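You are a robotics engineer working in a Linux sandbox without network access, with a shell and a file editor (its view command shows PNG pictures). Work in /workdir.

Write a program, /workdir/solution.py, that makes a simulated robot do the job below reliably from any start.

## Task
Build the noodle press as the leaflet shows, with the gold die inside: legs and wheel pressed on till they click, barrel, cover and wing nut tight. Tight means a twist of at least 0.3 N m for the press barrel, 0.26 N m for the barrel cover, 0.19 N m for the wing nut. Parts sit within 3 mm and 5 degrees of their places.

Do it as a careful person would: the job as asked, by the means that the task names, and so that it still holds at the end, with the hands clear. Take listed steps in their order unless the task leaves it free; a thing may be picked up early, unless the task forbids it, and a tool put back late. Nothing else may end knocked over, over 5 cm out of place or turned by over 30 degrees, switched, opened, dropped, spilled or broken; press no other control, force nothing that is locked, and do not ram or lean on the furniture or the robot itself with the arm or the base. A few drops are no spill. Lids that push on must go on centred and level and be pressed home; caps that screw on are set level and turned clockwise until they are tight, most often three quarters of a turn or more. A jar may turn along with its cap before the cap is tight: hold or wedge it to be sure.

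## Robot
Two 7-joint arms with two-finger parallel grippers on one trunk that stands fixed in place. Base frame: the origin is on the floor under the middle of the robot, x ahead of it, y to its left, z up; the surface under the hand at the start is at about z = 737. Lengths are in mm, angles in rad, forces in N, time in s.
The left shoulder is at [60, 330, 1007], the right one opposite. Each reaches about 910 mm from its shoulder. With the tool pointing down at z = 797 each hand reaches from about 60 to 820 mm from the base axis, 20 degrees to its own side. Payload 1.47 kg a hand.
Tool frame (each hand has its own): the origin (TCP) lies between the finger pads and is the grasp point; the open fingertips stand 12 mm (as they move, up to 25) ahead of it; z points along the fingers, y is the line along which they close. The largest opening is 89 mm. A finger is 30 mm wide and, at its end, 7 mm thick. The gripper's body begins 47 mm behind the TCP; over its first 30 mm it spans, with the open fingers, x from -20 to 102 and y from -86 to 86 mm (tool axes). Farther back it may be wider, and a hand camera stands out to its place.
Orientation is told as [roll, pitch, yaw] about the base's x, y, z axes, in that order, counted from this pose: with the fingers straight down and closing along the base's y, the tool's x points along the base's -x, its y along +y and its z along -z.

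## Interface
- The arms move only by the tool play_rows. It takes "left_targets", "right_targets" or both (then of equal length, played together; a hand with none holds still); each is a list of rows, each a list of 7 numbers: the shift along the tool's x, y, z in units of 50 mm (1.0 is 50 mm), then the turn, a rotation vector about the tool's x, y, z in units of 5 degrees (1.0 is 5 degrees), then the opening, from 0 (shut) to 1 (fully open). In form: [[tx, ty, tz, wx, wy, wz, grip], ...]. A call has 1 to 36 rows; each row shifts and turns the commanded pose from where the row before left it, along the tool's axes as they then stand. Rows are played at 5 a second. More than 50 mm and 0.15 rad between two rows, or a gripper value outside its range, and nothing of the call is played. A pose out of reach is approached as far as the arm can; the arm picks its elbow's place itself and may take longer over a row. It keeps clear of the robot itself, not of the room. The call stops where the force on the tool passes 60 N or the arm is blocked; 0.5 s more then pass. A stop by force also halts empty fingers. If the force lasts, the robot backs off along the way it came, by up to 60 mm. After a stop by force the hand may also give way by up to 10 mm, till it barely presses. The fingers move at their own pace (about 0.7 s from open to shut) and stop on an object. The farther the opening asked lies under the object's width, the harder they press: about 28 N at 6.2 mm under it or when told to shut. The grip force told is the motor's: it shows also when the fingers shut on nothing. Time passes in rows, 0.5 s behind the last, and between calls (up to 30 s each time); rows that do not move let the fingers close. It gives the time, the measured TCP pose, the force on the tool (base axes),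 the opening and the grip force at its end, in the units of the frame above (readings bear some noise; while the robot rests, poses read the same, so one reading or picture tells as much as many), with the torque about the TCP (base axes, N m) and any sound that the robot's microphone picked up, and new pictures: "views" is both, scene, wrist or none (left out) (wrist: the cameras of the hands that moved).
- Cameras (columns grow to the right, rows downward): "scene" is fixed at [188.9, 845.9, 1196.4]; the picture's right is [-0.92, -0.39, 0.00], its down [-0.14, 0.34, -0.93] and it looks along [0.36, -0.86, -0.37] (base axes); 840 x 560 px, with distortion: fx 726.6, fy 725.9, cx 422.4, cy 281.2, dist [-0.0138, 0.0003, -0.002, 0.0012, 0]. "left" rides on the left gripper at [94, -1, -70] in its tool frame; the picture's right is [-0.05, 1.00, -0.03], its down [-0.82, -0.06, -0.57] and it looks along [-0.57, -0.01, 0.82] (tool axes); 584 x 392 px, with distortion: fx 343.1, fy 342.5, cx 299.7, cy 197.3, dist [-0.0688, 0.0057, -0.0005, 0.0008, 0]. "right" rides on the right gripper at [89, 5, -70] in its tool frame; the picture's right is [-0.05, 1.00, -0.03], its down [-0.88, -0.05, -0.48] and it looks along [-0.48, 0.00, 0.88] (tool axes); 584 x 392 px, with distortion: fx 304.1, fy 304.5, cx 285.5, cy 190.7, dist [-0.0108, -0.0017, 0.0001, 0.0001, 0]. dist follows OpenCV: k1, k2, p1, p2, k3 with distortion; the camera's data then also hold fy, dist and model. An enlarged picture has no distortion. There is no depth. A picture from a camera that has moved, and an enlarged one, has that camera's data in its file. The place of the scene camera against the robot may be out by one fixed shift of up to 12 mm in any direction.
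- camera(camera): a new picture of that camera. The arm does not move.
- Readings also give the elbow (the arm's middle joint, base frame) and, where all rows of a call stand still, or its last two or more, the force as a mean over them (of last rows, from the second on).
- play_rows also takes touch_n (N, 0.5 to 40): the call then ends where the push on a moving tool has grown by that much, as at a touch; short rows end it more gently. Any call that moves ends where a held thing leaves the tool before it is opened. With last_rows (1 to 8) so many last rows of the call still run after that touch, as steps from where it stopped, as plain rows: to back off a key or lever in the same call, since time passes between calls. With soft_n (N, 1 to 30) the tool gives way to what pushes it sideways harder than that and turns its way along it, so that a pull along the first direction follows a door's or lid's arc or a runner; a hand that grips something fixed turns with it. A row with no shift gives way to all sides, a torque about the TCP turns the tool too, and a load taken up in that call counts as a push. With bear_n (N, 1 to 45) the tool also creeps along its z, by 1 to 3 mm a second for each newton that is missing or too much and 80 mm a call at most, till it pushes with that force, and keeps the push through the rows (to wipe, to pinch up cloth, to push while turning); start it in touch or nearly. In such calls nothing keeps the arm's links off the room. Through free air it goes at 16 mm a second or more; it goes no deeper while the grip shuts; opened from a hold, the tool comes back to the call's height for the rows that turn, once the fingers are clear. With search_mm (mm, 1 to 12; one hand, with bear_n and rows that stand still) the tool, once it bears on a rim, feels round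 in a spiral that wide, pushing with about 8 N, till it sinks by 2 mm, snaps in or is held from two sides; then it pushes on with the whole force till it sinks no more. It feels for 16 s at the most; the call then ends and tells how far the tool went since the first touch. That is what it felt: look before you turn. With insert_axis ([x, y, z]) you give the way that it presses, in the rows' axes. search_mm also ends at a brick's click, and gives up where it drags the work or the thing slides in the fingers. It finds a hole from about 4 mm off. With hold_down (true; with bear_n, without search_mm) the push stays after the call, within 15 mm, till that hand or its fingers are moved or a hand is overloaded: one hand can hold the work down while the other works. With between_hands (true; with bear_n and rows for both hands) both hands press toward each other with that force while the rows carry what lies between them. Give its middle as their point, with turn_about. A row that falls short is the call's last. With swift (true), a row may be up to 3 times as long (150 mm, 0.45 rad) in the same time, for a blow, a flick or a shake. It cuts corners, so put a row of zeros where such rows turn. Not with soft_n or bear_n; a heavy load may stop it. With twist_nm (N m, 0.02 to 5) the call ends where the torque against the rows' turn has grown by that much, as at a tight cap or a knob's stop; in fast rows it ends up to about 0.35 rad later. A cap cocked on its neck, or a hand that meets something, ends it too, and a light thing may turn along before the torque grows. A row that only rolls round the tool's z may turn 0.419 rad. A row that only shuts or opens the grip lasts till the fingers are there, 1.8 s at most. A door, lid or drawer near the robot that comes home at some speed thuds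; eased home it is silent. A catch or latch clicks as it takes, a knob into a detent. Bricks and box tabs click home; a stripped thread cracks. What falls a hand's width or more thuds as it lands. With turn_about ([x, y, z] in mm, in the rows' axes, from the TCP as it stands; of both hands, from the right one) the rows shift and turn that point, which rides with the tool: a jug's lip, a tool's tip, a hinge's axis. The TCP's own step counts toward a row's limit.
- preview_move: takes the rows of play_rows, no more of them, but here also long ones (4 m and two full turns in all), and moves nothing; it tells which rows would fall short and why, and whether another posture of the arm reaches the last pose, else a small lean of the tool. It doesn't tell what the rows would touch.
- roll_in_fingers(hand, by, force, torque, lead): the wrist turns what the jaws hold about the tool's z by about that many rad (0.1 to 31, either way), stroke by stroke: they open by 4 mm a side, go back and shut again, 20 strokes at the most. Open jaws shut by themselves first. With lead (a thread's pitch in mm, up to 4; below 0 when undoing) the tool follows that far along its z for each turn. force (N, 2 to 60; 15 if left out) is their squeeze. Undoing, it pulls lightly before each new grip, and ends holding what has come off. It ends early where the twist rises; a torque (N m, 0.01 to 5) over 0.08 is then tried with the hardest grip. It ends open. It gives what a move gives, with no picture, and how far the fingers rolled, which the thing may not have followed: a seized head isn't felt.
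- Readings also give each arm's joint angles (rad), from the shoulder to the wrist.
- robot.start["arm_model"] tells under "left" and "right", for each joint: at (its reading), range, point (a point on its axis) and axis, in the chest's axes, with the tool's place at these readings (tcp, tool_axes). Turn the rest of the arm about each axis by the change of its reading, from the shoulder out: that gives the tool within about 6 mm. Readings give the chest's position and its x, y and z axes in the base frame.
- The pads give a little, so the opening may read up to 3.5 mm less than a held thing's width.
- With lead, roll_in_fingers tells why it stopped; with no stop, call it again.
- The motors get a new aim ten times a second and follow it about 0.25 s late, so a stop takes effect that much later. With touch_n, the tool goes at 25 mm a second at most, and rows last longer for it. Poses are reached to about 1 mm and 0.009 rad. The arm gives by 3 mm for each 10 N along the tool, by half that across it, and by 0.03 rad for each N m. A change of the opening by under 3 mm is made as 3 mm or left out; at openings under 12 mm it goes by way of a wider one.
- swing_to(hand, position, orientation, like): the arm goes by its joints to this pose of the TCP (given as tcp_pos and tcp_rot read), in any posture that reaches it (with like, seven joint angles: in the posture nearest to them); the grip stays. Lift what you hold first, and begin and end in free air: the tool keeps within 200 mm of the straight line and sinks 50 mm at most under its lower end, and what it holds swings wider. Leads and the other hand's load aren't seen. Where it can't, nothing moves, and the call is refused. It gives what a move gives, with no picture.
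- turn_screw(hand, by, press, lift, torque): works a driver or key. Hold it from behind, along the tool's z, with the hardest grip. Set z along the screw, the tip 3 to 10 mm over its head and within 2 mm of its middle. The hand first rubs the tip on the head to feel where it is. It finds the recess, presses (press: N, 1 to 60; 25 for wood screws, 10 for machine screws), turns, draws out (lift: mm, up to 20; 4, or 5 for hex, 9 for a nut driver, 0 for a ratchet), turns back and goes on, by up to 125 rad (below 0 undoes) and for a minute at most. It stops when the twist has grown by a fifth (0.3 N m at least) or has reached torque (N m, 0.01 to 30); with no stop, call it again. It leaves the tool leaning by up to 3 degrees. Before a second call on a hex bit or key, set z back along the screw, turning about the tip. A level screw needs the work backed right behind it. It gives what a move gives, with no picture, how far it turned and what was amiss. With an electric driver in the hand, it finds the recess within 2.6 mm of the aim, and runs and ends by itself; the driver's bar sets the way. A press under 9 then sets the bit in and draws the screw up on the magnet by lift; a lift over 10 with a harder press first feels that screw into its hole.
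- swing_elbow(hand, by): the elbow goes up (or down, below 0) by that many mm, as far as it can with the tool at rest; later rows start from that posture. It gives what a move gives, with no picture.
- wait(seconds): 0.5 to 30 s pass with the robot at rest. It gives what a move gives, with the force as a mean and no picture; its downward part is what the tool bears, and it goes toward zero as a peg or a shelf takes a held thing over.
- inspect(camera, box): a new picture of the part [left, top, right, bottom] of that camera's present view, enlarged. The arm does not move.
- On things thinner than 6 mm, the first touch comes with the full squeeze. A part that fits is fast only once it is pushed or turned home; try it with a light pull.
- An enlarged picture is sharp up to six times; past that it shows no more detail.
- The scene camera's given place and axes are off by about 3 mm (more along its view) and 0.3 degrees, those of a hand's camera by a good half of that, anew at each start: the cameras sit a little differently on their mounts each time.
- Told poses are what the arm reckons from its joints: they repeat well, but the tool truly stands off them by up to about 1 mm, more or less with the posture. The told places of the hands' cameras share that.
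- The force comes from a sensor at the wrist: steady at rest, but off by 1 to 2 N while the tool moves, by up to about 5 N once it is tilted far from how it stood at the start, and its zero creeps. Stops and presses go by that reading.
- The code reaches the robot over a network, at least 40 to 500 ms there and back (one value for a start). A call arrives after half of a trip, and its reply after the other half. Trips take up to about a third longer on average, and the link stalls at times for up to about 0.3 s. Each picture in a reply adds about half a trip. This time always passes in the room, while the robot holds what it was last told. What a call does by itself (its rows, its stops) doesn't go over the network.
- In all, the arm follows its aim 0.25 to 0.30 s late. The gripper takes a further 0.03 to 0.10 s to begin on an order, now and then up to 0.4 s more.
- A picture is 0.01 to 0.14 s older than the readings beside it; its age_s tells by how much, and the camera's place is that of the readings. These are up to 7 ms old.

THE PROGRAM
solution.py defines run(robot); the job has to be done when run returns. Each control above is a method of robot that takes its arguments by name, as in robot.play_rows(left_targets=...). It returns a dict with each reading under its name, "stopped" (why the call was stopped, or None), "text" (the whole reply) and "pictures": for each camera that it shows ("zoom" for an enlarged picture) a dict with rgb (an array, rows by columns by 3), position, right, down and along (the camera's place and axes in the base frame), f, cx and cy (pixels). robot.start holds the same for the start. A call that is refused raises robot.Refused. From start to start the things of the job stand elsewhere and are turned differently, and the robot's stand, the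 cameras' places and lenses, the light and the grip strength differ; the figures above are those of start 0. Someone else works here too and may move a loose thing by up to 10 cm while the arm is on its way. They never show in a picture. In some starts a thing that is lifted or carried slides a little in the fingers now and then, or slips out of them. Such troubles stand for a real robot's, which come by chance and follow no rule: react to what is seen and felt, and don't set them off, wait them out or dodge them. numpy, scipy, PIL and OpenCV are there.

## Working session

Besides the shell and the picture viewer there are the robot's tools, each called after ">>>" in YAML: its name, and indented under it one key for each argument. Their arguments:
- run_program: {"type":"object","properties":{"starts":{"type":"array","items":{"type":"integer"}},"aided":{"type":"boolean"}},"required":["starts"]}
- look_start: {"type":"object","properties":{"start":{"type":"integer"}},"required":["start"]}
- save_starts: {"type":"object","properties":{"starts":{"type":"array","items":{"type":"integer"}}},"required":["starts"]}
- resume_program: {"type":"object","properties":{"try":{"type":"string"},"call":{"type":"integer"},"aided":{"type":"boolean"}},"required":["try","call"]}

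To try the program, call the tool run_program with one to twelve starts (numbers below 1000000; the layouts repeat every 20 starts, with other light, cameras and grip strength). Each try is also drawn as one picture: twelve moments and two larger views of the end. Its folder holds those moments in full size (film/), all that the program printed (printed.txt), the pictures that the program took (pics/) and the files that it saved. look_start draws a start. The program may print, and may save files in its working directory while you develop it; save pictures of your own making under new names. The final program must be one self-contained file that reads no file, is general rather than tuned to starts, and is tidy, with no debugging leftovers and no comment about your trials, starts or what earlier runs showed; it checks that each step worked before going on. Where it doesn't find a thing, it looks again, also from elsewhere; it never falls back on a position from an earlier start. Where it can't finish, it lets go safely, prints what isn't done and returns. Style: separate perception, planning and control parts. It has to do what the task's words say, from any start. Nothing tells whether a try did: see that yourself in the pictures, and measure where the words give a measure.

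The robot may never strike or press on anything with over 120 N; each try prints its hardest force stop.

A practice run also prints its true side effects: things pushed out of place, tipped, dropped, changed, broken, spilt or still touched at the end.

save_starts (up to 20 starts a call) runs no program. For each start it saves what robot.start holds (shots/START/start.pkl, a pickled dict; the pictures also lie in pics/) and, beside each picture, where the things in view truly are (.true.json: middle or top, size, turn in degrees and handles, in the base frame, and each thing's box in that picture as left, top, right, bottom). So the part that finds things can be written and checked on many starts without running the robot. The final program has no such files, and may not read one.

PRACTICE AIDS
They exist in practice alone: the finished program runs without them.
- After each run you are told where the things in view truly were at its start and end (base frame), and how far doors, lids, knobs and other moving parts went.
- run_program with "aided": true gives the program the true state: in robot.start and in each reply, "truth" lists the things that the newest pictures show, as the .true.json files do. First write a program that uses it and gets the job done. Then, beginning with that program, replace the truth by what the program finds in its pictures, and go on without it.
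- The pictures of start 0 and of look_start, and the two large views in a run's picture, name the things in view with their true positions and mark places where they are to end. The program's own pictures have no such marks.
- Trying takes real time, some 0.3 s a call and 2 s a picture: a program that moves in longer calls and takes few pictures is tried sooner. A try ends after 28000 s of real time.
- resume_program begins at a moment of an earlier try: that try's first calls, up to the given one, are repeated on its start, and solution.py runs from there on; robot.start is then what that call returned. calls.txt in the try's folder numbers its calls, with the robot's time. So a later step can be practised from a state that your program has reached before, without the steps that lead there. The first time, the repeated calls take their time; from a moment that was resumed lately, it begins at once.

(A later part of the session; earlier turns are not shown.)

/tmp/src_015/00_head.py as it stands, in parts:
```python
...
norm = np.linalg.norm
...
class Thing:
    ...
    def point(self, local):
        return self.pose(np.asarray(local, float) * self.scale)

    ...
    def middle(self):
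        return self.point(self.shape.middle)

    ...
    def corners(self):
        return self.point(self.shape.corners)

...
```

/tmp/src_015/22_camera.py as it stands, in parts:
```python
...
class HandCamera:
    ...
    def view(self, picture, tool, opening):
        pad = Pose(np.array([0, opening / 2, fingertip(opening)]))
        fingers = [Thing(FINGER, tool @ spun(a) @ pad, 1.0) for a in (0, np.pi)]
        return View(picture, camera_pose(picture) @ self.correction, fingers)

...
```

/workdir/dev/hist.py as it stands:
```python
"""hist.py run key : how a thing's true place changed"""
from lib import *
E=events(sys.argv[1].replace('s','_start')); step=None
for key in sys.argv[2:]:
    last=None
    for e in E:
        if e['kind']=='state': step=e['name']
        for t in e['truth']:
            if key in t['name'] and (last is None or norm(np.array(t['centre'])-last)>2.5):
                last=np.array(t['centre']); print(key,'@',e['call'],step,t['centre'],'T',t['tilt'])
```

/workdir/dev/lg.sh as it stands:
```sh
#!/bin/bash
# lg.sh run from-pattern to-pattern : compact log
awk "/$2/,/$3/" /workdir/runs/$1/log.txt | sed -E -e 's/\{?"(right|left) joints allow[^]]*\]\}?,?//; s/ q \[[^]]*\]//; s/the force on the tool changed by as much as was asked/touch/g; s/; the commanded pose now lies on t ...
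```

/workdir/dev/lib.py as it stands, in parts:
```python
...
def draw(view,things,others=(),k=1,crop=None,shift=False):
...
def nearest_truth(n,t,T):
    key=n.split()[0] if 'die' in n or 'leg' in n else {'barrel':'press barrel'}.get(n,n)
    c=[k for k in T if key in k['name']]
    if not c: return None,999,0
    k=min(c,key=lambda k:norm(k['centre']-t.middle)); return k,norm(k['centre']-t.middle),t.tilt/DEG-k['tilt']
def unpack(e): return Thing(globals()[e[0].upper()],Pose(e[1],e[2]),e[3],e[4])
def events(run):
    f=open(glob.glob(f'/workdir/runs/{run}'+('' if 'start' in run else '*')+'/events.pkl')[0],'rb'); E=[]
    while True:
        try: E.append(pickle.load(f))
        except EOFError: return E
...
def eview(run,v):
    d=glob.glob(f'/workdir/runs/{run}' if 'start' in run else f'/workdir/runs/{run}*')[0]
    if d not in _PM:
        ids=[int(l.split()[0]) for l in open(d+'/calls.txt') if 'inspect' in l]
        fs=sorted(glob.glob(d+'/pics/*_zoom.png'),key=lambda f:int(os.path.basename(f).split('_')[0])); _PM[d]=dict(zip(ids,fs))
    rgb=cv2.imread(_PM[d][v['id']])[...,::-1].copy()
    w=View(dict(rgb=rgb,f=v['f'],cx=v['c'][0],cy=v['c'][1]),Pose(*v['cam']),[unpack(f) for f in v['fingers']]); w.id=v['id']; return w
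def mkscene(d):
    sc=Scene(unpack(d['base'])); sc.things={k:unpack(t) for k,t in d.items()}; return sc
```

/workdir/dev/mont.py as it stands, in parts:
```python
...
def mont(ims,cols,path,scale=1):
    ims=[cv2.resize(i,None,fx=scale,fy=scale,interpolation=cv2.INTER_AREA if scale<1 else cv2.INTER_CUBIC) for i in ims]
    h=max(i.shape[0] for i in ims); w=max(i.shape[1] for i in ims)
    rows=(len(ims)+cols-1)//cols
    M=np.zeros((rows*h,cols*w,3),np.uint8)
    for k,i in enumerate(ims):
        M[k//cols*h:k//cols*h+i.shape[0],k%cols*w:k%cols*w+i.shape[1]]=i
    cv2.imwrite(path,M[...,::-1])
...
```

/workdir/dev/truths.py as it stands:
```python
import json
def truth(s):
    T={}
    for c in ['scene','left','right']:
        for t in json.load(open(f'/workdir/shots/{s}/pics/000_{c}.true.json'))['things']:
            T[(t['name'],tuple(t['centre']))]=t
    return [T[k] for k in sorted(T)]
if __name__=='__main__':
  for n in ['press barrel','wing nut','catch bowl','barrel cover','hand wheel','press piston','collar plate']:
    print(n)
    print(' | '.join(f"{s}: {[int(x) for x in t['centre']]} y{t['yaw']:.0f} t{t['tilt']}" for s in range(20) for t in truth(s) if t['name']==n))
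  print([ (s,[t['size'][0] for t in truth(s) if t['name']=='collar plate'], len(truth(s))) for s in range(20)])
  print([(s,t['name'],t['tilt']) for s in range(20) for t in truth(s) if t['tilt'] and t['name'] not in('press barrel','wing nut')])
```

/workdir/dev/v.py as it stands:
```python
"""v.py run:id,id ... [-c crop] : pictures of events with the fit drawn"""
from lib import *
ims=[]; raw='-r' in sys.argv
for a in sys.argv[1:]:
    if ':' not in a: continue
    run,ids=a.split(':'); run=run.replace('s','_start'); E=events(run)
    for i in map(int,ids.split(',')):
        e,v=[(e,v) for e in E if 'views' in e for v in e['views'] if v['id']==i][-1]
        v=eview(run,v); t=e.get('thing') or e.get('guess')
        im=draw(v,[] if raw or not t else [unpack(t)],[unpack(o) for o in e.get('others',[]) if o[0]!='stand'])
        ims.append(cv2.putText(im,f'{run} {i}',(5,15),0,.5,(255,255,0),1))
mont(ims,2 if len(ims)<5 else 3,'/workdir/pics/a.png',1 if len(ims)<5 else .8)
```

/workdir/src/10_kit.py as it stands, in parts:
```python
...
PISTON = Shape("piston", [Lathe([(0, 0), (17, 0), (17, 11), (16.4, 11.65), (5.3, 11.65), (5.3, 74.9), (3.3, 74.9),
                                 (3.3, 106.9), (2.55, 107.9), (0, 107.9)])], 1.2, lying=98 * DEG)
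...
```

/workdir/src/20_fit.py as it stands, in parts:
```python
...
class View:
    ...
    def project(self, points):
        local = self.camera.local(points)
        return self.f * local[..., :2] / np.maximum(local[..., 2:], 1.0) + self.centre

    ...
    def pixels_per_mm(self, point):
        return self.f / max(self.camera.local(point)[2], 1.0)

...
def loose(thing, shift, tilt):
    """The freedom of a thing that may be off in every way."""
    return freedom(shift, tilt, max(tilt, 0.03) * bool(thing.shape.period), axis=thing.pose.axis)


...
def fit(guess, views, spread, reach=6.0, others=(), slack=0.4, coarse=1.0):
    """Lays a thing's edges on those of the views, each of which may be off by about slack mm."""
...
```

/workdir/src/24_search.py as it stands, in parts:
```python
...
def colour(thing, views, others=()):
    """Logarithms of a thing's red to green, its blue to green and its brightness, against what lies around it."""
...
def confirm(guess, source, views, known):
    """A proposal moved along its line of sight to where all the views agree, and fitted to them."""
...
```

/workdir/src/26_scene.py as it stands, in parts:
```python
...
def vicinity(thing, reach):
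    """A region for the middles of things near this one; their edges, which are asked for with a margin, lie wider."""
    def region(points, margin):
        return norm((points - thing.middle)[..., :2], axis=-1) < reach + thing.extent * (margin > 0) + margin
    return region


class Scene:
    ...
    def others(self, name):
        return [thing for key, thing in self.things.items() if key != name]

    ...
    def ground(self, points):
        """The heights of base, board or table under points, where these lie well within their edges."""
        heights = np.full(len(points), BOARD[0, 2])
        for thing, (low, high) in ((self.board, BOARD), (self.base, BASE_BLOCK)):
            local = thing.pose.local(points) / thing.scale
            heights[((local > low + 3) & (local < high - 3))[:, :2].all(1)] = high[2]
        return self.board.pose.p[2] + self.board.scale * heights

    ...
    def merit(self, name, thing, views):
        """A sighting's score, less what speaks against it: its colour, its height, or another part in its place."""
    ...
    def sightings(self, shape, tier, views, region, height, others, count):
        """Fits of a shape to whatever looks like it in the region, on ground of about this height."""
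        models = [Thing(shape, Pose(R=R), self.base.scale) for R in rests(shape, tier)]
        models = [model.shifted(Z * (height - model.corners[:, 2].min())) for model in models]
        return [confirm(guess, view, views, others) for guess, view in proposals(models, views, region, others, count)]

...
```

```bash
cd /workdir && for r in 023_start65 023_start69; do dev/lg.sh $r '== piston' '== cover' | grep -v '^  \.' | cut -c1-170 | tail -22 | head -14; echo; done; for r in 023_start62 023_start69; do dev/lg.sh $r '== cover' '== wheel' | grep -v '^  \.' | cut -c1-170 | grep -B8 -A3 "sit as"; echo; done
```

```text
 insert to [661.7 59.8 937.5]
 inserted True off [0.7 0.1 -4.6]
 track 765 barrel 0.77 [657.8 40.7 874.6] t0.0 err[-0.2 -0.3 -0.4] T0 moved [0.0 0.1 -1.0]
 track 766 piston 0.68 [658.4 41.8 909.0] t2.5 err[-0.6 0.8 2.0] T0 moved [0.6 1.1 -5.9]
 seated False [0.6 1.1 -5.9]
 recognise [768, 770] piston 0.80 [658.6 41.8 906.6] t0.2 err[-0.4 0.8 -0.4] T0 guess [658.4 41.8 909.0] None
 seated False [0.8 1.0 -8.3]
!! SETBACK it doesn't sit as it should
 follow [772, 774] 0.69 [0.0 0.0 0.0]
 recognise [776, 778] piston 0.75 [658.0 41.6 906.7] t0.6 err[-1.0 0.6 -0.3] T0 guess [658.6 41.8 906.6] None
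 seated False [0.2 0.9 -8.2]
 plan left cost 5.1 lean 8 x -1 bite -5.1 arc 0
 track 780 piston 0.73 [658.4 41.2 908.0] t0.5 err[-0.6 0.2 1.0] T0 moved [0.4 -0.4 1.3]
 track 786 piston 0.63 [658.9 40.3 1015.9] t0.5 err[-0.1 0.3 1.9] T1 moved [0.6 -0.8 1.4]

 insert to [546.9 -168.3 936.3]
 inserted True off [-0.6 1.0 -2.5]
 track 747 barrel 0.73 [551.5 -188.8 874.0] t0.0 err[-0.5 -0.8 -1.0] T0 moved [0.2 0.0 -0.8]
 track 748 piston 0.62 [551.2 -187.5 907.3] t0.6 err[0.2 0.5 -0.7] T0 moved [-0.3 1.3 -7.9]
 seated False [-0.3 1.3 -7.9]
 recognise [750, 752] piston 0.72 [552.3 -188.0 907.9] t0.3 err[1.3 -0.0 -0.1] T0 guess [551.2 -187.5 907.3] None
 seated False [0.8 0.7 -7.2]
!! SETBACK it doesn't sit as it should
 follow [754, 756] 0.69 [0.0 0.0 0.0]
 recognise [758, 760] piston 0.78 [551.7 -187.7 908.6] t0.0 err[0.7 0.3 0.6] T0 guess [552.3 -188.0 907.9] None
 seated False [0.2 1.0 -6.6]
 plan right cost 2.3 lean -0 x -0 bite -3.9 arc 0
 track 762 piston 0.76 [551.2 -188.0 908.3] t0.0 err[0.2 -0.0 0.3] T0 moved [-0.5 -0.3 -0.3]
 track 768 piston 0.69 [551.9 -188.5 1017.2] t1.1 err[-0.1 0.5 0.2] T1 moved [0.3 0.3 0.1]

 insert to [522.7 -50.4 955.1]
 inserted True off [-0.1 -0.4 -1.4]
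 track 837 barrel 0.78 [521.1 -52.3 888.8] t0.0 err[-0.9 -1.3 -1.2] T0 moved [0.3 0.5 -0.2]
 track 838 piston 0.61 [524.2 -50.2 926.2] t0.0 err[2.2 0.8 4.2] T0 moved [1.4 0.1 -0.3]
 track 839 cover 0.80 [521.2 -51.9 940.6] t0.4 err[-0.8 -0.9 -0.4] T0 moved [-3.0 -1.7 1.2]
 seated False [-3.0 -1.7 0.1]
 recognise [841, 843] cover 0.76 [521.2 -51.8 941.0] t0.3 err[-0.8 -0.8 -0.0] T0 guess [521.2 -51.9 940.6] [ 0.09 -0.73 -0.43]
 seated False [-2.9 -1.6 0.4]
!! SETBACK it doesn't sit as it should
 follow [845, 847] 0.84 [0.0 0.0 0.0]
 recognise [849, 851] cover 0.76 [521.2 -51.8 940.8] t0.3 err[-0.8 -0.8 -0.2] T0 guess [521.2 -51.8 941.0] [ 0.09 -0.73 -0.44]
 seated False [-3.0 -1.6 0.3]

 insert to [553.5 -188.9 942.7]
 inserted True off [2.5 -2.5 -0.3]
 track 846 barrel 0.75 [550.6 -188.7 874.7] t0.0 err[-0.4 0.3 -0.3] T0 moved [-0.6 -0.3 -0.4]
 track 847 piston 0.55 [553.7 -189.0 912.0] t0.0 err[2.7 -0.0 4.0] T0 moved [0.7 0.2 -0.4]
 track 848 cover 0.76 [550.7 -188.6 927.3] t0.3 err[-0.3 0.4 0.3] T0 moved [-3.0 0.4 0.0]
 seated False [-3.0 0.4 0.0]
 recognise [850, 852] cover 0.71 [550.6 -189.4 927.3] t0.3 err[-0.4 -0.4 0.3] T0 guess [550.7 -188.6 927.3] [-0.01 -0.34  0.11]
 seated False [-3.0 -0.3 0.1]
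!! SETBACK it doesn't sit as it should
 follow [854, 856] 0.69 [0.0 0.0 0.0]
 recognise [858, 860] cover 0.74 [550.7 -188.7 927.2] t0.3 err[-0.3 0.3 0.2] T0 guess [550.6 -189.4 927.3] [ 0.08 -0.5  -0.39]
 seated False [-3.0 0.3 -0.1]
```

```bash
cd /workdir && export OMP_NUM_THREADS=1 OPENBLAS_NUM_THREADS=1 && python dev/v.py 023s71:685,687 023s65:265,267; dev/lg.sh 023_start71 '== piston' '== cover' | grep -v '^  \.' | cut -c1-260 | head -24
```

```text
== piston mount call 639 clock 1002.7 real 1259
 recognise [643, 645] piston 0.76 [619.5 -296.8 803.8] t0.1 err[0.5 -0.8 1.8] T0 guess [619.5 -296.8 803.1] [-0.17  0.27  0.13]
 plan right cost 1.3 lean -0 x -0 bite 3.5 arc 0
 track 647 piston 0.81 [619.7 -296.7 804.7] t0.3 err[0.7 -0.7 2.7] T0 moved [0.1 0.1 0.9]
## DROP piston 6
!! SETBACK it slipped out of the fingers
 follow [657, 659] 0.71 [0.0 0.0 0.0]
 recognise [661, 663] None guess [588.5 -175.3 815.6] None
 identify base [555.5 -56.2 756.6] 1.1219 [] doubt [('piston', 0.45, '[533 -158 762]'), ('piston', 0.41, '[534 -158 758]'), ('piston', 0.39, '[531 -160 763]'), ('piston', 0.36, '[703 -21 763]'), ('piston', 0.31, '[726 -128 763]')]
 recognise [685, 687] None guess [533.4 -157.6 761.7] None
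 recognise [689, 691] None guess [703.5 -20.5 763.3] None
 recognise [693, 695] None guess [725.9 -127.5 762.8] None
 recognise [697, 699] None guess [556.1 -55.2 906.9] None
 identify base [555.5 -56.2 756.6] 1.1219 [] doubt [('piston', 0.53, '[744 -177 753]'), ('piston', 0.45, '[740 -178 754]'), ('piston', 0.4, '[712 -177 770]'), ('piston', 0.39, '[744 -176 748]'), ('piston', 0.38, '[707 125 749]'), ('piston', 0.38, '[736 -165 79
 recognise [747, 749] None guess [743.7 -176.8 753.4] None
 recognise [751, 753] None guess [711.8 -176.7 769.9] None
 recognise [757, 759] None guess [706.8 125.0 749.2] None
 recognise [761, 763] None guess [617.1 374.7 789.2] None
!! SETBACK it is nowhere to be seen
 follow [766, 768] 0.71 [0.0 0.0 0.0]
 recognise [770, 772] None guess [556.1 -55.2 906.9] None
 identify base [555.5 -56.2 756.6] 1.1219 [] doubt [('piston', 0.52, '[739 -177 758]'), ('piston', 0.49, '[724 -180 773]'), ('piston', 0.41, '[747 -219 795]'), ('piston', 0.39, '[732 -181 744]'), ('piston', 0.38, '[744 -220 799]'), ('piston', 0.37, '[709 127 7
 recognise [820, 822] None guess [739.2 -177.1 758.1] None
 recognise [824, 826] None guess [746.7 -219.4 795.0] None
```

View /workdir/pics/a.png

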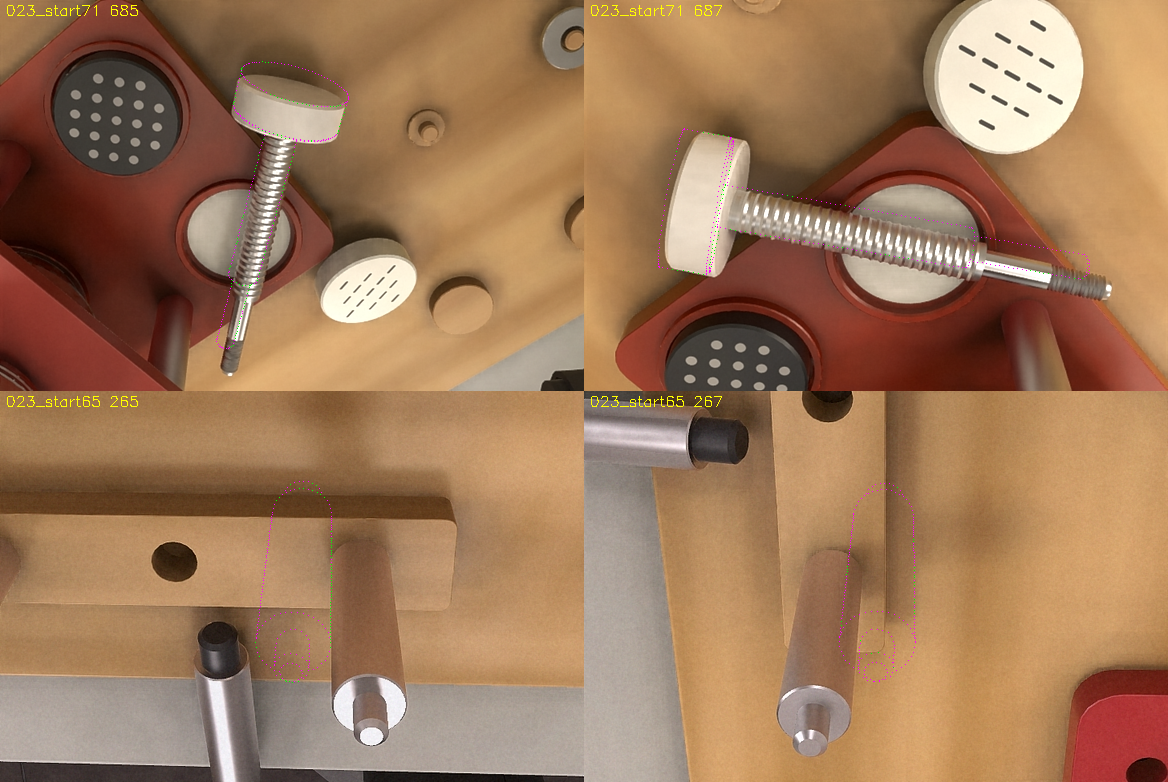

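```bash
cd /workdir && export OMP_NUM_THREADS=1 OPENBLAS_NUM_THREADS=1 && cat > dev/a.py <<'E'
from lib import *
run='023_start71'; E=events(run)
e=[e for e in E if e['kind']=='recognise' and e['views'][0]['id']==685][0]
V=[eview(run,v) for v in e['views']]; sc=mkscene(e['scene']); g=unpack(e['guess']); n='piston'; others=sc.others(n)
def rep(t): k,d,dt=nearest_truth(n,t,e['truth']); print('%.2f merit %.2f d %.1f dt %.1f'%(t.score,sc.merit(n,t,V),d,dt))
t=confirm(g,V[0],V,others); rep(t); F=[t]
for tier in range(4):
    f=sc.sightings(PISTON,tier,V,vicinity(g,30),g.corners[:,2].min(),others,2); print('tier',tier); [rep(t) for t in f]; F+=f
b=max(F,key=lambda t:t.score)
print('again'); b2=b
for i in range(3): b2=confirm(b2,V[0],V,others); rep(b2)
print('coarse'); b3=fit(g,V,loose(g,4,.15),3,others,slack=.8,coarse=4); rep(b3); b3=confirm(b3,V[0],V,others); rep(b3)
mont([draw(v,[t],others) for t in (b,b3) for v in V],2,'/workdir/pics/a.png',1)
E
python dev/a.py; grep -h 'recognise.*piston 0' runs/02*/log.txt | cut -c1-90 | awk '{print $5,$9}' | tr '\n' ';'
```

```text
0.41 merit 0.41 d 5.0 dt 5.4
tier 0
tier 1
0.39 merit 0.39 d 17.8 dt 16.0
0.28 merit 0.28 d 12.3 dt 10.4
0.20 merit 0.20 d 23.5 dt 12.0
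0.20 merit 0.20 d 31.6 dt 12.1
tier 2
0.41 merit 0.41 d 5.0 dt 5.3
0.29 merit 0.29 d 9.5 dt 5.4
0.28 merit 0.28 d 25.0 dt 19.2
0.18 merit 0.18 d 27.2 dt 6.1
tier 3
0.25 merit 0.25 d 7.4 dt -2.5
0.28 merit 0.28 d 6.2 dt 23.5
0.26 merit 0.26 d 65.2 dt -49.6
0.19 merit 0.19 d 28.8 dt 0.3
again
0.51 merit 0.51 d 1.9 dt 1.9
0.65 merit 0.65 d 1.1 dt -0.3
0.65 merit 0.65 d 1.1 dt -0.3
coarse
0.45 merit 0.45 d 2.9 dt 3.8
0.64 merit 0.64 d 1.0 dt 0.0
0.79 t0.1;0.76 t0.1;0.79 t0.1;0.76 t0.1;0.75 t0.1;0.81 t0.2;0.79 t0.1;0.77 t0.1;0.74 t0.2;0.76 t0.1;0.76 t0.2;0.74 t0.2;0.76 t0.2;0.81 t0.1;0.70 t98.3;0.66 t98.4;0.80 t0.2;0.75 t0.6;0.74 t0.1;0.62 t94.3;0.61 t94.4;0.62 t98.1;0.72 t0.3;0.78 t0.0;0.76 t0.1;
```

View /workdir/pics/a.png

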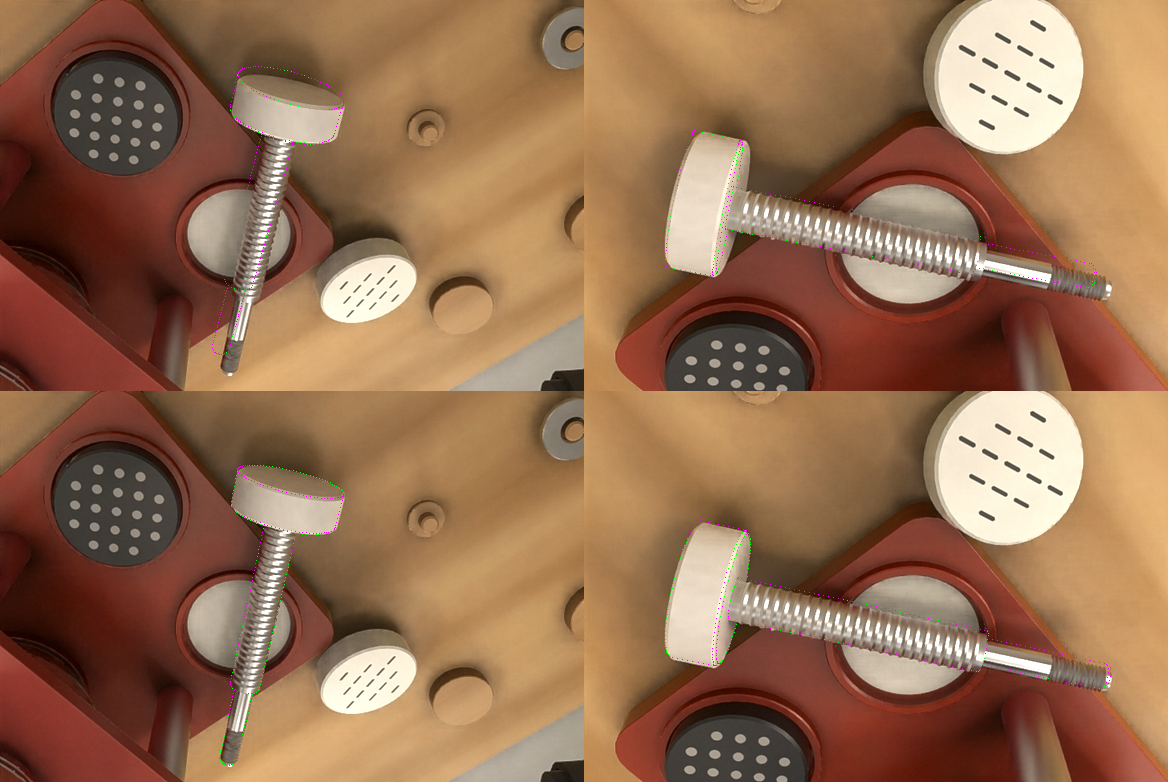

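```bash
cd /workdir && export OMP_NUM_THREADS=1 OPENBLAS_NUM_THREADS=1 && cat > dev/a.py <<'E'
from lib import *
import collections
def pattern(thing, view):
    top=thing.point(thing.shape.height*Z); z=view.pixels_per_mm(top); places,_,strengths=view.edgels
    return np.sum((norm(places-view.project(top),axis=1)<0.5*thing.shape.radius*z)&(strengths==1))/z
R=collections.defaultdict(list); W=[]
for d in sorted(glob.glob('/workdir/runs/02[0-3]_*')):
    run=os.path.basename(d); E=events(run)
    for e in E:
        if e['kind']!='recognise' or not e['thing']: continue
        n=e['name']; t=unpack(e['thing']); k,dist,dt=nearest_truth(n,t,e['truth'])
        if 'die' in n: R[n,dist<5].append([round(pattern(t,eview(run,v))) for v in e['views']])
        if n=='washer':
            sc=mkscene(e['scene']); V=[eview(run,v) for v in e['views']]
            W.append('%s %d %.2f %s sunk %.1f d%.0f'%(run[-2:],V[0].id,t.score,colour(t,V,sc.others(n)),(sc.ground(t.corners)-t.corners[:,2]).max(),dist))
    for e in E:
        if e['kind']=='track' and e['name']=='washer' and len(e['others'])>5:
            t=unpack(e['thing']); v=eview(run,e['views'][0])
            if t.middle[2]>880: W.append('SEATED %s %.2f %s'%(run[-2:],t.score,colour(t,[v],[unpack(o) for o in e['others']])))
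for k,v in R.items(): print(k,v)
print('\n'.join(w for i,w in enumerate(W) if not w.startswith('65') or i%5==0))
E
python dev/a.py
```

```text
('black die', np.True_) [[73, 75], [77, 75], [72, 72], [72, 72], [77, 75], [73, 73], [74, 76], [70, 73], [74, 76], [71, 75], [74, 76], [72, 74], [75, 75], [79, 77], [73, 73], [72, 71], [74, 74], [74, 76], [74, 75], [75, 74]]
('white die', np.True_) [[79, 78], [72, 77], [78, 79], [78, 78], [84, 81], [82, 81], [80, 82], [77, 78], [75, 72], [69, 76], [79, 73], [81, 82], [73, 69], [81, 81], [81, 80], [82, 86], [76, 79], [80, 80], [76, 71], [74, 70], [78, 77], [74, 70], [83, 84]]
('gold die', np.True_) [[100, 97], [103, 98], [101, 96], [96, 95], [93, 92], [109, 105], [99, 95], [95, 93], [90, 90], [94, 96], [103, 100], [93, 91], [93, 92], [92, 243], [97, 98], [98, 100], [147, 86], [84, 87], [105, 95], [99, 97]]
('white die', np.False_) [[0, 0], [0, 0], [0, 0]]
20 507 0.84 [-0.17  0.45  0.52] sunk -6.1 d1
SEATED 20 0.90 None
39 770 0.84 [-0.22  0.28  0.18] sunk -7.9 d1
SEATED 39 0.88 None
64 558 0.82 [-0.15  0.34  0.13] sunk -5.9 d0
SEATED 64 0.87 None
21 520 0.85 [-0.17  0.29  0.24] sunk -6.7 d1
SEATED 21 0.90 None
37 526 0.83 [-0.2   0.41  0.38] sunk -5.7 d1
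SEATED 37 0.88 None
46 500 0.86 [-0.19  0.26  0.51] sunk -6.0 d1
SEATED 46 0.91 None
47 523 0.82 [-0.18  0.33  0.16] sunk -6.8 d0
SEATED 47 0.90 None
63 508 0.83 [-0.2   0.23  0.48] sunk -6.1 d2
SEATED 63 0.87 None
70 589 0.78 [-0.15  0.3   0.16] sunk -6.7 d1
SEATED 70 0.88 None
74 515 0.86 [-0.16  0.3   0.28] sunk -5.8 d0
SEATED 74 0.88 None
79 565 0.85 [-0.17  0.28  0.6 ] sunk -6.9 d0
79 582 0.86 [-0.16  0.28  0.05] sunk 0.4 d2
SEATED 79 0.90 None
62 1174 0.84 [-0.22  0.41  0.22] sunk -6.7 d1
62 1192 0.63 [ 0.37  0.24 -0.14] sunk 19.9 d67
62 1201 0.68 [ 0.37  0.2  -0.22] sunk 19.6 d68
62 1209 0.67 [ 0.37  0.2  -0.23] sunk 18.5 d68
62 1217 0.68 [ 0.36  0.08 -0.05] sunk 10.3 d70
62 1225 0.68 [ 0.43  0.17 -0.13] sunk 11.5 d68
62 1265 0.87 [-0.21  0.38  0.06] sunk 1.4 d1
62 1269 0.85 [-0.22  0.38  0.2 ] sunk 2.2 d1
SEATED 62 0.85 None
65 1254 0.87 [-0.18  0.37  0.29] sunk 0.9 d1
65 1329 0.84 [-0.18  0.32  0.09] sunk 0.7 d2
65 1410 0.89 [-0.19  0.38  0.21] sunk 0.3 d2
69 1197 0.83 [-0.2   0.43  0.43] sunk -6.8 d1
69 1239 0.83 [-0.2   0.45  0.23] sunk -0.1 d1
69 1255 0.82 [-0.2   0.43  0.38] sunk -0.1 d1
SEATED 69 0.90 None
71 1571 0.85 [-0.21  0.31  0.38] sunk -5.6 d1
71 1589 0.86 [-0.22  0.28  0.5 ] sunk -7.3 d1
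71 1604 0.87 [-0.22  0.29  0.56] sunk -6.7 d0
71 1617 0.88 [-0.19  0.28  0.16] sunk -7.8 d1
71 1632 0.87 [-0.19  0.25  0.58] sunk -7.0 d0
71 1645 0.88 [-0.19  0.26  0.59] sunk -7.0 d0
71 1658 0.87 [-0.19  0.27  0.2 ] sunk -7.9 d1
71 1671 0.87 [-0.19  0.25  0.62] sunk -7.1 d0
```

```bash
cd /workdir && for r in 023_start65 023_start62 023_start69 022_start79; do echo $r; dev/lg.sh $r '== washer' '== wing' | grep -E '^ plan|^ relay|SETBACK|inserted|seated' | cut -c1-70 | tr '\n' '|'; echo; done; dev/lg.sh 023_start65 '== washer' '== wing' | awk '/recognise \[1199/,/recognise \[1254/' | grep -E '^  \.|plan|relay|track|SETB' | cut -c1-175 | head -44
```

```text
023_start65
 plan right cost 26.0 lean 8 x -8 bite 2.0 arc 0| relay right cost 11.0 lean 0 x -0 bite 1.2 arc 0 w 23.2|!! SETBACK it slipped out of the fingers| plan right cost 23.0 lean 8 x -8 bite 2.0 arc 0| relay right cost 9.5 lean -0 x 0 bite 1.2 arc 0 w 23.2| plan right cost 25.0 lean 8 x -8 bite 2.0 arc 0|!! SETBACK the fingers missed it| plan right cost 29.6 lean 8 x -8 bite 2.0 arc 0| relay right cost 11.6 lean -0 x 0 bite 1.2 arc 0 w 23.2| plan NONE|!! SETBACK no hand can get at it| plan right cost 25.7 lean 8 x -8 bite 2.0 arc 0| relay right cost 10.4 lean -0 x 0 bite 1.2 arc 0 w 23.2| plan right cost 24.6 lean 8 x -8 bite 2.0 arc 0|!! SETBACK the fingers missed it| plan right cost 23.8 lean 8 x -8 bite 2.0 arc 0| relay right cost 9.8 lean -1 x 0 bite 1.3 arc 0 w 23.2| plan right cost 26.6 lean 8 x -8 bite 2.0 arc 0|!! SETBACK it slipped out of the fingers| plan left cost 28.6 lean 8 x -8 bite 2.0 arc 0| relay right cost 13.0 lean 0 x -0 bite 1.2 arc 0 w 23.2| plan NONE|!! SETBACK no hand can get at it| plan right cost 26.3 lean 8 x -8 bite 2.0 arc 0| relay right cost 10.6 lean -0 x 0 bite 1.2 arc 0 w 23.2|!!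 SETBACK it slipped out of the fingers| plan right cost 26.4 lean 8 x -8 bite 2.0 arc 0| relay right cost 10.7 lean -0 x 0 bite 1.2 arc 0 w 23.2| plan right cost 23.8 lean 8 x -8 bite 2.0 arc 0|!! SETBACK the fingers missed it|
023_start62
 plan right cost 4.9 lean 0 x 0 bite 3.5 arc 0|!! SETBACK it slipped out of the fingers| plan NONE| relay NONE w 0.0| plan NONE|!! SETBACK no hand can get at it| plan NONE| relay NONE w 0.0| plan NONE|!! SETBACK no hand can get at it| plan NONE| relay NONE w 0.0| plan NONE|!! SETBACK no hand can get at it| plan NONE| relay NONE w 0.0| plan NONE|!! SETBACK no hand can get at it| plan NONE| relay NONE w 0.0| plan NONE|!! SETBACK no hand can get at it| plan left cost 11.3 lean 8 x -8 bite 2.0 arc 0| inserted True off [-0.1 -0.5 1.2]| seated True [0.1 -0.8 0.6]| seated True [0.1 -0.8 0.6]|
023_start69
 plan right cost 4.2 lean -0 x 0 bite 3.5 arc 0|!! SETBACK it slipped out of the fingers| plan right cost 12.5 lean -0 x 0 bite 2.0 arc 0|!! SETBACK the fingers missed it| plan right cost 12.3 lean 0 x -0 bite 2.0 arc 0| inserted True off [0.1 1.0 -0.3]| seated True [0.7 1.0 0.2]| seated True [0.7 1.0 0.2]|
022_start79
 plan right cost 3.7 lean 0 x 0 bite 3.5 arc 0|!! SETBACK it slipped out of the fingers| plan right cost 18.3 lean -0 x 0 bite 2.0 arc 0| inserted True off [0.7 0.2 0.2]| seated True [0.8 -0.2 0.2]| seated True [0.8 -0.2 0.2]|
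 plan right cost 26.0 lean 8 x -8 bite 2.0 arc 0
 relay right cost 11.0 lean 0 x -0 bite 1.2 arc 0 w 23.2
  . 1202 2224.2 r 5 [618.2 -185.2 825.2] [0.002 0.000 1.822] F [0.7 -0.4 -0.6] T [0.07 0.10 0.01] w 32.8 0.1 
 track 1203 washer 0.90 [618.3 -184.9 746.9] t0.4 err[0.3 0.1 1.9] T180 moved [0.3 -0.1 0.2]
  . 1204 2225.8 r 1 [619.3 -184.4 818.2] [0.000 0.000 1.822] F [0.5 0.0 -0.6] T [0.02 0.07 0.01] w 32.8 0.1 
  . 1205 2228.5 r 9 touch_n=6 [618.3 -184.8 773.2] [0.002 0.000 1.822] F [0.6 -0.2 -0.5] T [0.04 0.09 0.01] w 32.8 0.1 
  . 1206 2230.8 r 8 touch_n=2 [618.4 -184.7 768.8] [0.000 0.000 1.822] F [0.7 0.1 0.0] T [0.02 0.07 0.01] w 32.8 0.6 ST 8 : touch",  }
  . 1207 2232.0 r 1 [618.6 -184.7 769.3] [0.000 0.000 1.822] F [1.0 0.0 0.6] T [0.03 0.05 0.01] w 21.6 27.6 
  . 1208 2233.6 r 4 [618.0 -184.9 790.8] [0.000 0.000 1.822] F [0.7 -0.2 -0.6] T [0.05 0.09 0.00] w 21.6 28.2 
  . 1209 2235.4 r 6 [689.7 -167.9 803.8] [0.000 0.000 1.831] F [0.7 -0.2 -0.9] T [0.03 0.10 0.01] w 0.0 22.5 {'stopped': 'stopped in row 5 : the held thing left the tool; the 
!! SETBACK it slipped out of the fingers
  . 1210 2236.7 r 1 [689.7 -167.9 803.9] [-0.004 0.000 1.831] F [0.7 -0.2 -0.5] T [0.03 0.10 0.01] w 10.9 0.0 
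  . 1211 2240.5 r 15 touch_n=8 [689.3 -167.4 868.6] [-0.004 0.000 1.831] F [0.6 -0.3 -0.5] T [0.05 0.08 0.00] w 10.9 0.0 
  . 1212 2244.5 r 15 [310.7 -430.7 1088.5] [0.002 -0.002 -3.140] F [0.5 -0.2 -0.4] T [0.03 0.08 0.01] w 10.9 0.1 
  . 1213 2246.0 swin r 1 [310.4 -430.2 1087.0] [0.003 -0.004 -3.142] F [0.9 -0.4 -0.6] T [0.06 0.13 0.01] w 10.9 0.1 
  . 1214 2251.4 l 22 [511.5 -5.8 990.1] [-0.208 -0.134 0.539] F [0.3 -0.7 0.0] T [0.10 0.05 0.01] w 88.8 0.0 
  . 1216 2255.3 l 12 [626.0 -55.1 1023.4] [-0.185 0.169 1.813] F [0.0 -0.6 -0.3] T [0.08 0.00 0.01] w 88.8 0.0 
  . 1218 2259.7 swin l 1 [310.0 429.9 1087.4] [0.002 0.000 -3.142] F [0.2 -0.7 -0.2] T [0.12 0.05 -0.02] w 88.8 0.0 
  . 1219 2264.1 r 17 [694.5 -162.3 845.4] [0.000 0.007 -2.618] F [0.7 -0.2 -0.7] T [0.03 0.11 0.01] w 88.5 0.0 
  . 1221 2268.1 r 14 [694.4 -172.6 843.4] [0.000 0.000 2.096] F [0.7 -0.1 -0.5] T [0.03 0.10 0.01] w 88.5 0.1 
 plan right cost 23.0 lean 8 x -8 bite 2.0 arc 0
 relay right cost 9.5 lean -0 x 0 bite 1.2 arc 0 w 23.2
  . 1223 2274.5 r 13 [662.6 -174.0 826.0] [0.000 0.002 -2.712] F [0.7 -0.3 -0.8] T [0.06 0.09 0.00] w 33.6 0.0 
 track 1224 washer 0.92 [662.3 -174.3 747.1] t0.5 err[0.3 -0.3 2.1] T180 moved [-0.2 -0.2 0.0]
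  . 1225 2276.1 r 1 [662.4 -174.3 818.6] [0.000 -0.002 -2.712] F [0.9 -0.2 -0.3] T [0.04 0.11 0.00] w 33.6 0.0 
  . 1226 2278.9 r 10 touch_n=6 [662.8 -174.0 773.7] [0.000 -0.002 -2.712] F [0.6 -0.2 -0.5] T [0.04 0.09 0.01] w 33.6 0.1 
  . 1227 2281.2 r 8 touch_n=2 [661.8 -174.4 769.0] [0.000 -0.002 -2.712] F [0.9 -0.3 -0.4] T [0.06 0.11 0.01] w 33.6 0.1 ST 7 : touch",  }
  . 1228 2282.4 r 1 [661.8 -174.1 769.5] [0.000 -0.002 -2.712] F [0.3 0.2 0.6] T [0.06 0.09 0.01] w 22.7 28.0 
  . 1229 2284.1 r 4 [662.0 -174.8 791.2] [0.000 -0.002 -2.712] F [0.7 -0.3 -0.7] T [0.05 0.11 0.00] w 22.7 27.7 
  . 1230 2285.8 r 4 [691.0 -168.0 803.7] [0.000 -0.002 -2.712] F [0.6 -0.5 -0.6] T [0.08 0.08 0.02] w 22.7 28.3 
  . 1231 2289.7 r 15 touch_n=3 [690.8 -168.0 769.4] [0.000 -0.002 -2.712] F [0.9 -0.5 0.0] T [0.09 0.09 0.01] w 22.7 27.8 ST 15 : touch",  }
  . 1232 2290.9 r 1 [690.8 -168.0 769.3] [0.000 -0.002 -2.712] F [0.7 -0.5 -0.6] T [0.08 0.10 0.01] w 33.6 0.0 
  . 1233 2294.8 r 15 touch_n=8 [691.3 -167.7 834.8] [0.000 -0.002 -2.712] F [0.7 -0.2 -0.4] T [0.05 0.09 0.02] w 33.6 0.0 
  . 1234 2296.5 r 4 [696.5 -164.7 843.7] [-0.002 -0.002 -2.876] F [0.5 -0.5 -0.3] T [0.07 0.07 0.00] w 88.5 0.0 
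  . 1236 2300.7 r 14 [694.3 -173.1 845.8] [0.002 -0.002 1.833] F [0.5 -0.3 -0.4] T [0.06 0.07 0.00] w 88.5 0.1 
 plan right cost 25.0 lean 8 x -8 bite 2.0 arc 0
  . 1238 2309.8 r 30 [692.1 -169.7 823.0] [0.000 0.129 -0.700] F [0.6 -0.4 -0.5] T [0.08 0.09 0.02] w 33.3 0.0 
 track 1239 washer 0.89 [690.8 -168.0 746.6] t0.2 err[-0.2 0.0 1.6] T180 moved [0.1 -0.2 -0.1]
  . 1240 2311.3 r 1 [692.3 -168.5 818.3] [-0.004 0.141 -0.702] F [0.5 -0.4 -0.3] T [0.08 0.07 0.01] w 33.3 0.0 
  . 1241 2314.2 r 10 touch_n=6 [686.9 -164.5 772.1] [0.004 0.138 -0.691] F [0.6 -0.2 -0.5] T [0.05 0.09 0.02] w 33.3 0.0 
  . 1242 2315.9 r 8 touch_n=2 [687.1 -164.9 770.6] [0.004 0.138 -0.693] F [0.1 -0.5 0.0] T [0.08 0.06 0.00] w 33.6 0.1 ST 5 : touch",  }
  . 1243 2317.3 r 1 [688.0 -165.0 773.1] [0.005 0.134 -0.693] F [1.0 -0.7 2.9] T [0.02 0.06 0.01] w 0.0 22.4 
  . 1244 2318.5 r 1 [686.6 -164.4 772.7] [0.005 0.132 -0.691] F [0.5 0.0 3.6] T [0.02 0.13 0.00] w 33.3 0.2 
  . 1245 2322.4 r 15 touch_n=8 [693.1 -171.0 835.0] [0.006 0.134 -0.693] F [0.5 -0.4 -0.6] T [0.08 0.08 0.00] w 32.8 0.1 
```

```bash
cd /workdir && dev/lg.sh 023_start62 '== wing' 'XXXX' | grep -vE '^  \..*w 88|swin|follow' | awk '/DROP/,/XXXX/' | grep -E -B3 'missed|recognise|relay|plan' | grep -v '^--' | sed -E 's/ T \[[^]]*\]//' | cut -c1-150 | head -60; python dev/hist.py 023s62 nut
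```

```text
!! SETBACK it slipped out of the fingers
  . 1336 2800.1 r 1 [486.6 58.1 907.0] [-0.288 0.861 1.908] F [-0.9 -0.7 -1.3] w 10.8 0.1 
  . 1337 2804.1 r 15 touch_n=8 [453.9 96.4 947.7] [-0.290 0.861 1.908] F [-0.9 -0.4 -1.5] w 10.8 0.0 
 recognise [1344, 1346] wing nut 0.81 [506.1 50.7 764.7] t118.8 err[-0.9 0.7 -0.3] T119 guess [494.1 53.9 769.0] [ 0.24 -0.78 -0.79]
 plan NONE
 relay right cost 19.8 lean -119 x -16 bite -6.6 arc 0 w 15.4
  . 1353 2849.4 r 1 [503.5 59.9 797.1] [0.003 -0.007 -1.150] F [-1.9 0.4 3.8] w 0.0 22.8 
  . 1354 2851.5 r 1 [503.5 59.9 797.3] [0.002 -0.007 -1.150] F [-1.1 0.2 -1.4] w 25.9 0.1 
  . 1355 2855.5 r 15 touch_n=8 [503.1 59.7 859.4] [0.002 -0.007 -1.150] F [-0.6 -0.1 -1.4] w 25.9 0.1 
!! SETBACK the fingers missed it
 recognise [1362, 1364] wing nut 0.81 [512.0 52.2 764.7] t89.7 err[-0.0 0.2 -1.3] T90 guess [507.2 48.7 765.5] [ 0.09 -0.72 -0.39]
 plan NONE
 relay right cost 20.1 lean -90 x -16 bite -1.5 arc 0 w 17.8
  . 1371 2905.0 r 1 [512.8 62.4 793.1] [0.002 0.009 -1.845] F [0.9 0.6 1.2] w 10.1 28.0 
  . 1372 2906.4 r 1 [511.9 62.3 792.2] [0.002 0.009 -1.843] F [-0.8 0.0 -1.5] w 27.1 0.0 
  . 1373 2910.5 r 15 touch_n=8 [512.3 61.7 857.2] [0.002 0.009 -1.845] F [-0.8 0.0 -1.4] w 27.1 0.2 
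!! SETBACK the fingers missed it
 recognise [1380, 1382] wing nut 0.79 [517.4 51.4 765.2] t119.6 err[-0.6 0.4 0.2] T119 guess [511.5 49.7 765.3] [ 0.15 -0.77 -0.57]
 plan NONE
 relay right cost 26.3 lean -139 x -14 bite 3.2 arc 0 w 29.0
  . 1390 2962.9 r 1 [517.0 61.3 783.6] [0.000 0.002 -1.291] F [-3.4 -0.9 5.6] w 10.1 28.1 
  . 1391 2964.9 r 1 [517.1 61.0 783.6] [0.000 0.002 -1.293] F [-0.8 0.1 -1.7] w 39.1 0.2 
  . 1392 2968.9 r 15 touch_n=8 [516.7 60.8 847.0] [0.000 0.002 -1.293] F [-1.1 0.0 -1.6] w 39.1 0.1 
!! SETBACK the fingers missed it
 recognise [1399, 1401] wing nut 0.80 [531.3 44.2 765.5] t119.3 err[-0.7 0.2 0.5] T119 guess [518.3 49.5 765.6] [ 0.06 -0.64 -0.26]
 plan right cost 18.4 lean 110 x -0 bite 2.0 arc 0
nut @ 52 None [447.0, -245.0, 766.0] T 90
nut @ 63 black die [444.0, -246.0, 766.0] T 90
nut @ 1311 wing nut [465.0, 142.0, 766.0] T 90
nut @ 1324 wing nut [468.0, 139.0, 765.0] T 119
nut @ 1341 wing nut [507.0, 50.0, 765.0] T 119
nut @ 1359 wing nut [512.0, 52.0, 766.0] T 90
nut @ 1377 wing nut [518.0, 51.0, 765.0] T 119
nut @ 1396 wing nut [532.0, 44.0, 765.0] T 119
nut @ 1412 wing nut [523.0, -50.0, 1035.0] T 2
nut @ 1419 wing nut [522.0, -51.0, 990.0] T 0
```

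```bash
cd /workdir && grep -E '^  \. 14(4[6-9]|5[0-9]|6[0-3]) ' runs/023_start65/log.txt | sed -E 's/ F \[[^]]*\] T \[[^]]*\]//' | cut -c1-200; cat dev/elbow.py; grep -l swing_elbow runs/*/calls.txt
```

```text
  . 1446 2800.0 play r 4 [699.0 -253.8 856.3] [-0.002 -0.002 -1.831] w 88.5 0.1 q [-0.1 0.7 0.3 1.4 -0.2 1.1 -1.1] {"right joints allow a turn about the tool's z of": [4.538, -2.269]}
  . 1448 2804.1 play r 14 [709.3 -265.2 856.3] [0.002 -0.002 2.876] w 88.5 0.1 q [0.1 0.7 0.0 1.3 -0.0 1.1 0.4] {"right joints allow a turn about the tool's z of": [2.967, -3.665]}
  . 1450 2808.5 play r 12 [700.3 -278.7 826.3] [0.014 -0.007 1.576] w 45.9 0.1 q [0.2 0.8 -0.2 1.4 0.2 1.0 1.5] {"right joints allow a turn about the tool's z of": [1.745, -5.061]}
  . 1452 2810.2 play r 2 [699.8 -276.5 818.6] [0.014 -0.007 1.569] w 45.9 0.0 q [0.2 0.8 -0.2 1.4 0.2 1.0 1.5] {"right joints allow a turn about the tool's z of": [1.745, -5.061]}
  . 1453 2813.0 play r 10 touch_n=6 [699.1 -276.9 773.3] [0.012 0.002 1.569] w 45.9 0.0 q [0.2 0.8 -0.2 1.4 0.2 0.9 1.5] {"right joints allow a turn about the tool's z of": [1.745, -5.061]}
  . 1454 2815.5 play r 8 touch_n=2 [699.3 -277.2 768.0] [0.012 0.002 1.569] w 45.9 0.0 q [0.2 0.8 -0.2 1.4 0.2 0.9 1.5] {'stopped': "stopped in row 8 (right hand): the force on the tool changed by as 
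  . 1455 2816.7 play r 1 [699.8 -277.2 768.9] [0.009 0.000 1.569] w 36.7 28.3 q [0.2 0.8 -0.2 1.4 0.2 0.9 1.5] {"right joints allow a turn about the tool's z of": [1.745, -5.061]}
  . 1456 2818.4 play r 4 [699.6 -277.3 789.5] [0.010 0.002 1.569] w 36.7 27.8 q [0.3 0.8 -0.2 1.4 0.2 1.0 1.5] {"right joints allow a turn about the tool's z of": [1.745, -5.061]}
  . 1457 2820.9 play r 8 [676.3 -151.8 893.5] [-0.552 0.587 1.815] w 61.6 0.1 q [1.1 0.6 -0.9 1.9 -0.6 0.4 2.1] {"right joints allow a turn about the tool's z of": [2.094, -5.411]}
  . 1458 2822.3 play r 1 [676.4 -151.0 893.2] [-0.550 0.587 1.815] w 0.0 22.8 q [1.1 0.6 -0.9 1.9 -0.6 0.4 2.1] {"right joints allow a turn about the tool's z of": [2.094, -5.411]}
  . 1459 2823.6 play r 1 [676.4 -151.0 893.2] [-0.550 0.587 1.815] w 10.9 0.1 q [1.1 0.6 -0.9 1.9 -0.6 0.4 2.1] {"right joints allow a turn about the tool's z of": [2.094, -5.411]}
  . 1460 2827.4 play r 15 touch_n=8 [636.2 -130.0 938.9] [-0.550 0.587 1.815] w 10.9 0.0 q [1.3 0.4 -1.0 2.0 -0.6 0.5 2.2] {"right joints allow a turn about the tool's z of": [2.094, -5.411]}
  . 1461 2831.0 play r 13 [329.1 -411.1 1077.8] [0.018 0.051 3.079] w 10.9 0.0 q [1.1 -1.2 -0.7 2.3 -0.7 1.9 0.6] {'stopped': 'stopped in row 13 (right hand): the arm was blocked (forearm on something
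  . 1462 2833.8 swin r 1 [310.0 -430.6 1087.1] [0.000 0.000 3.142] w 10.9 0.1 q [-0.4 -0.7 0.0 2.3 0.0 1.6 -0.4] {'the right forearm leant on something, up to 20 N': '', 'stops so far': 1}
  . 1463 2839.3 play l 22 [511.0 -5.7 991.0] [-0.211 -0.134 0.543] w 88.8 0.0 q [0.4 0.1 0.3 1.9 -0.1 0.9 -1.9] {"left joints allow a turn about the tool's z of": [1.222, -4.887], 'stops so far': 1}
from lib import *
import re
P=Planner(pickle.load(open('shots/0/start.pkl','rb')))
def hinges(k,q):
    R,p,H=np.eye(3),np.zeros(3),[]
    for ax,pt,a in zip(k.axes,k.points,q-k.rest):
        H.append(p+R@pt); R=R@turn(ax*a); p=H[-1]-R@pt
    return np.array(H)
for pat in sys.argv[1:]:
  for d in sorted(glob.glob(f'runs/{pat}*')):
    out={'l':[],'r':[]}; blocked=0
    for l in open(d+'/log.txt'):
        m=re.match(r'  \. (\d+) \S+ \S+ ([lr]) .* q \[([^\]]*)\]',l)
        blocked+=('blocked' in l and l.startswith('  .')) or 'REFUSED' in l
        if not m: continue
        q=np.array(m[3].split(),float); H=hinges(P.arms['left' if m[2]=='l' else 'right'],q); out[m[2]].append((abs(H[3,1]),int(m[1]),q[1],abs(H[5,1]),H[3,2]))
    print(d[5:],*[f"{h}: "+' '.join('%.0f@%d(%.1f)'%e[:3] for e in sorted(o)[::-1][:3])+' wrist %.0f low %.0f'%(max(e[3] for e in o),min(e[4] for e in o)) for h,o in out.items()],'blocked',blocked)
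```

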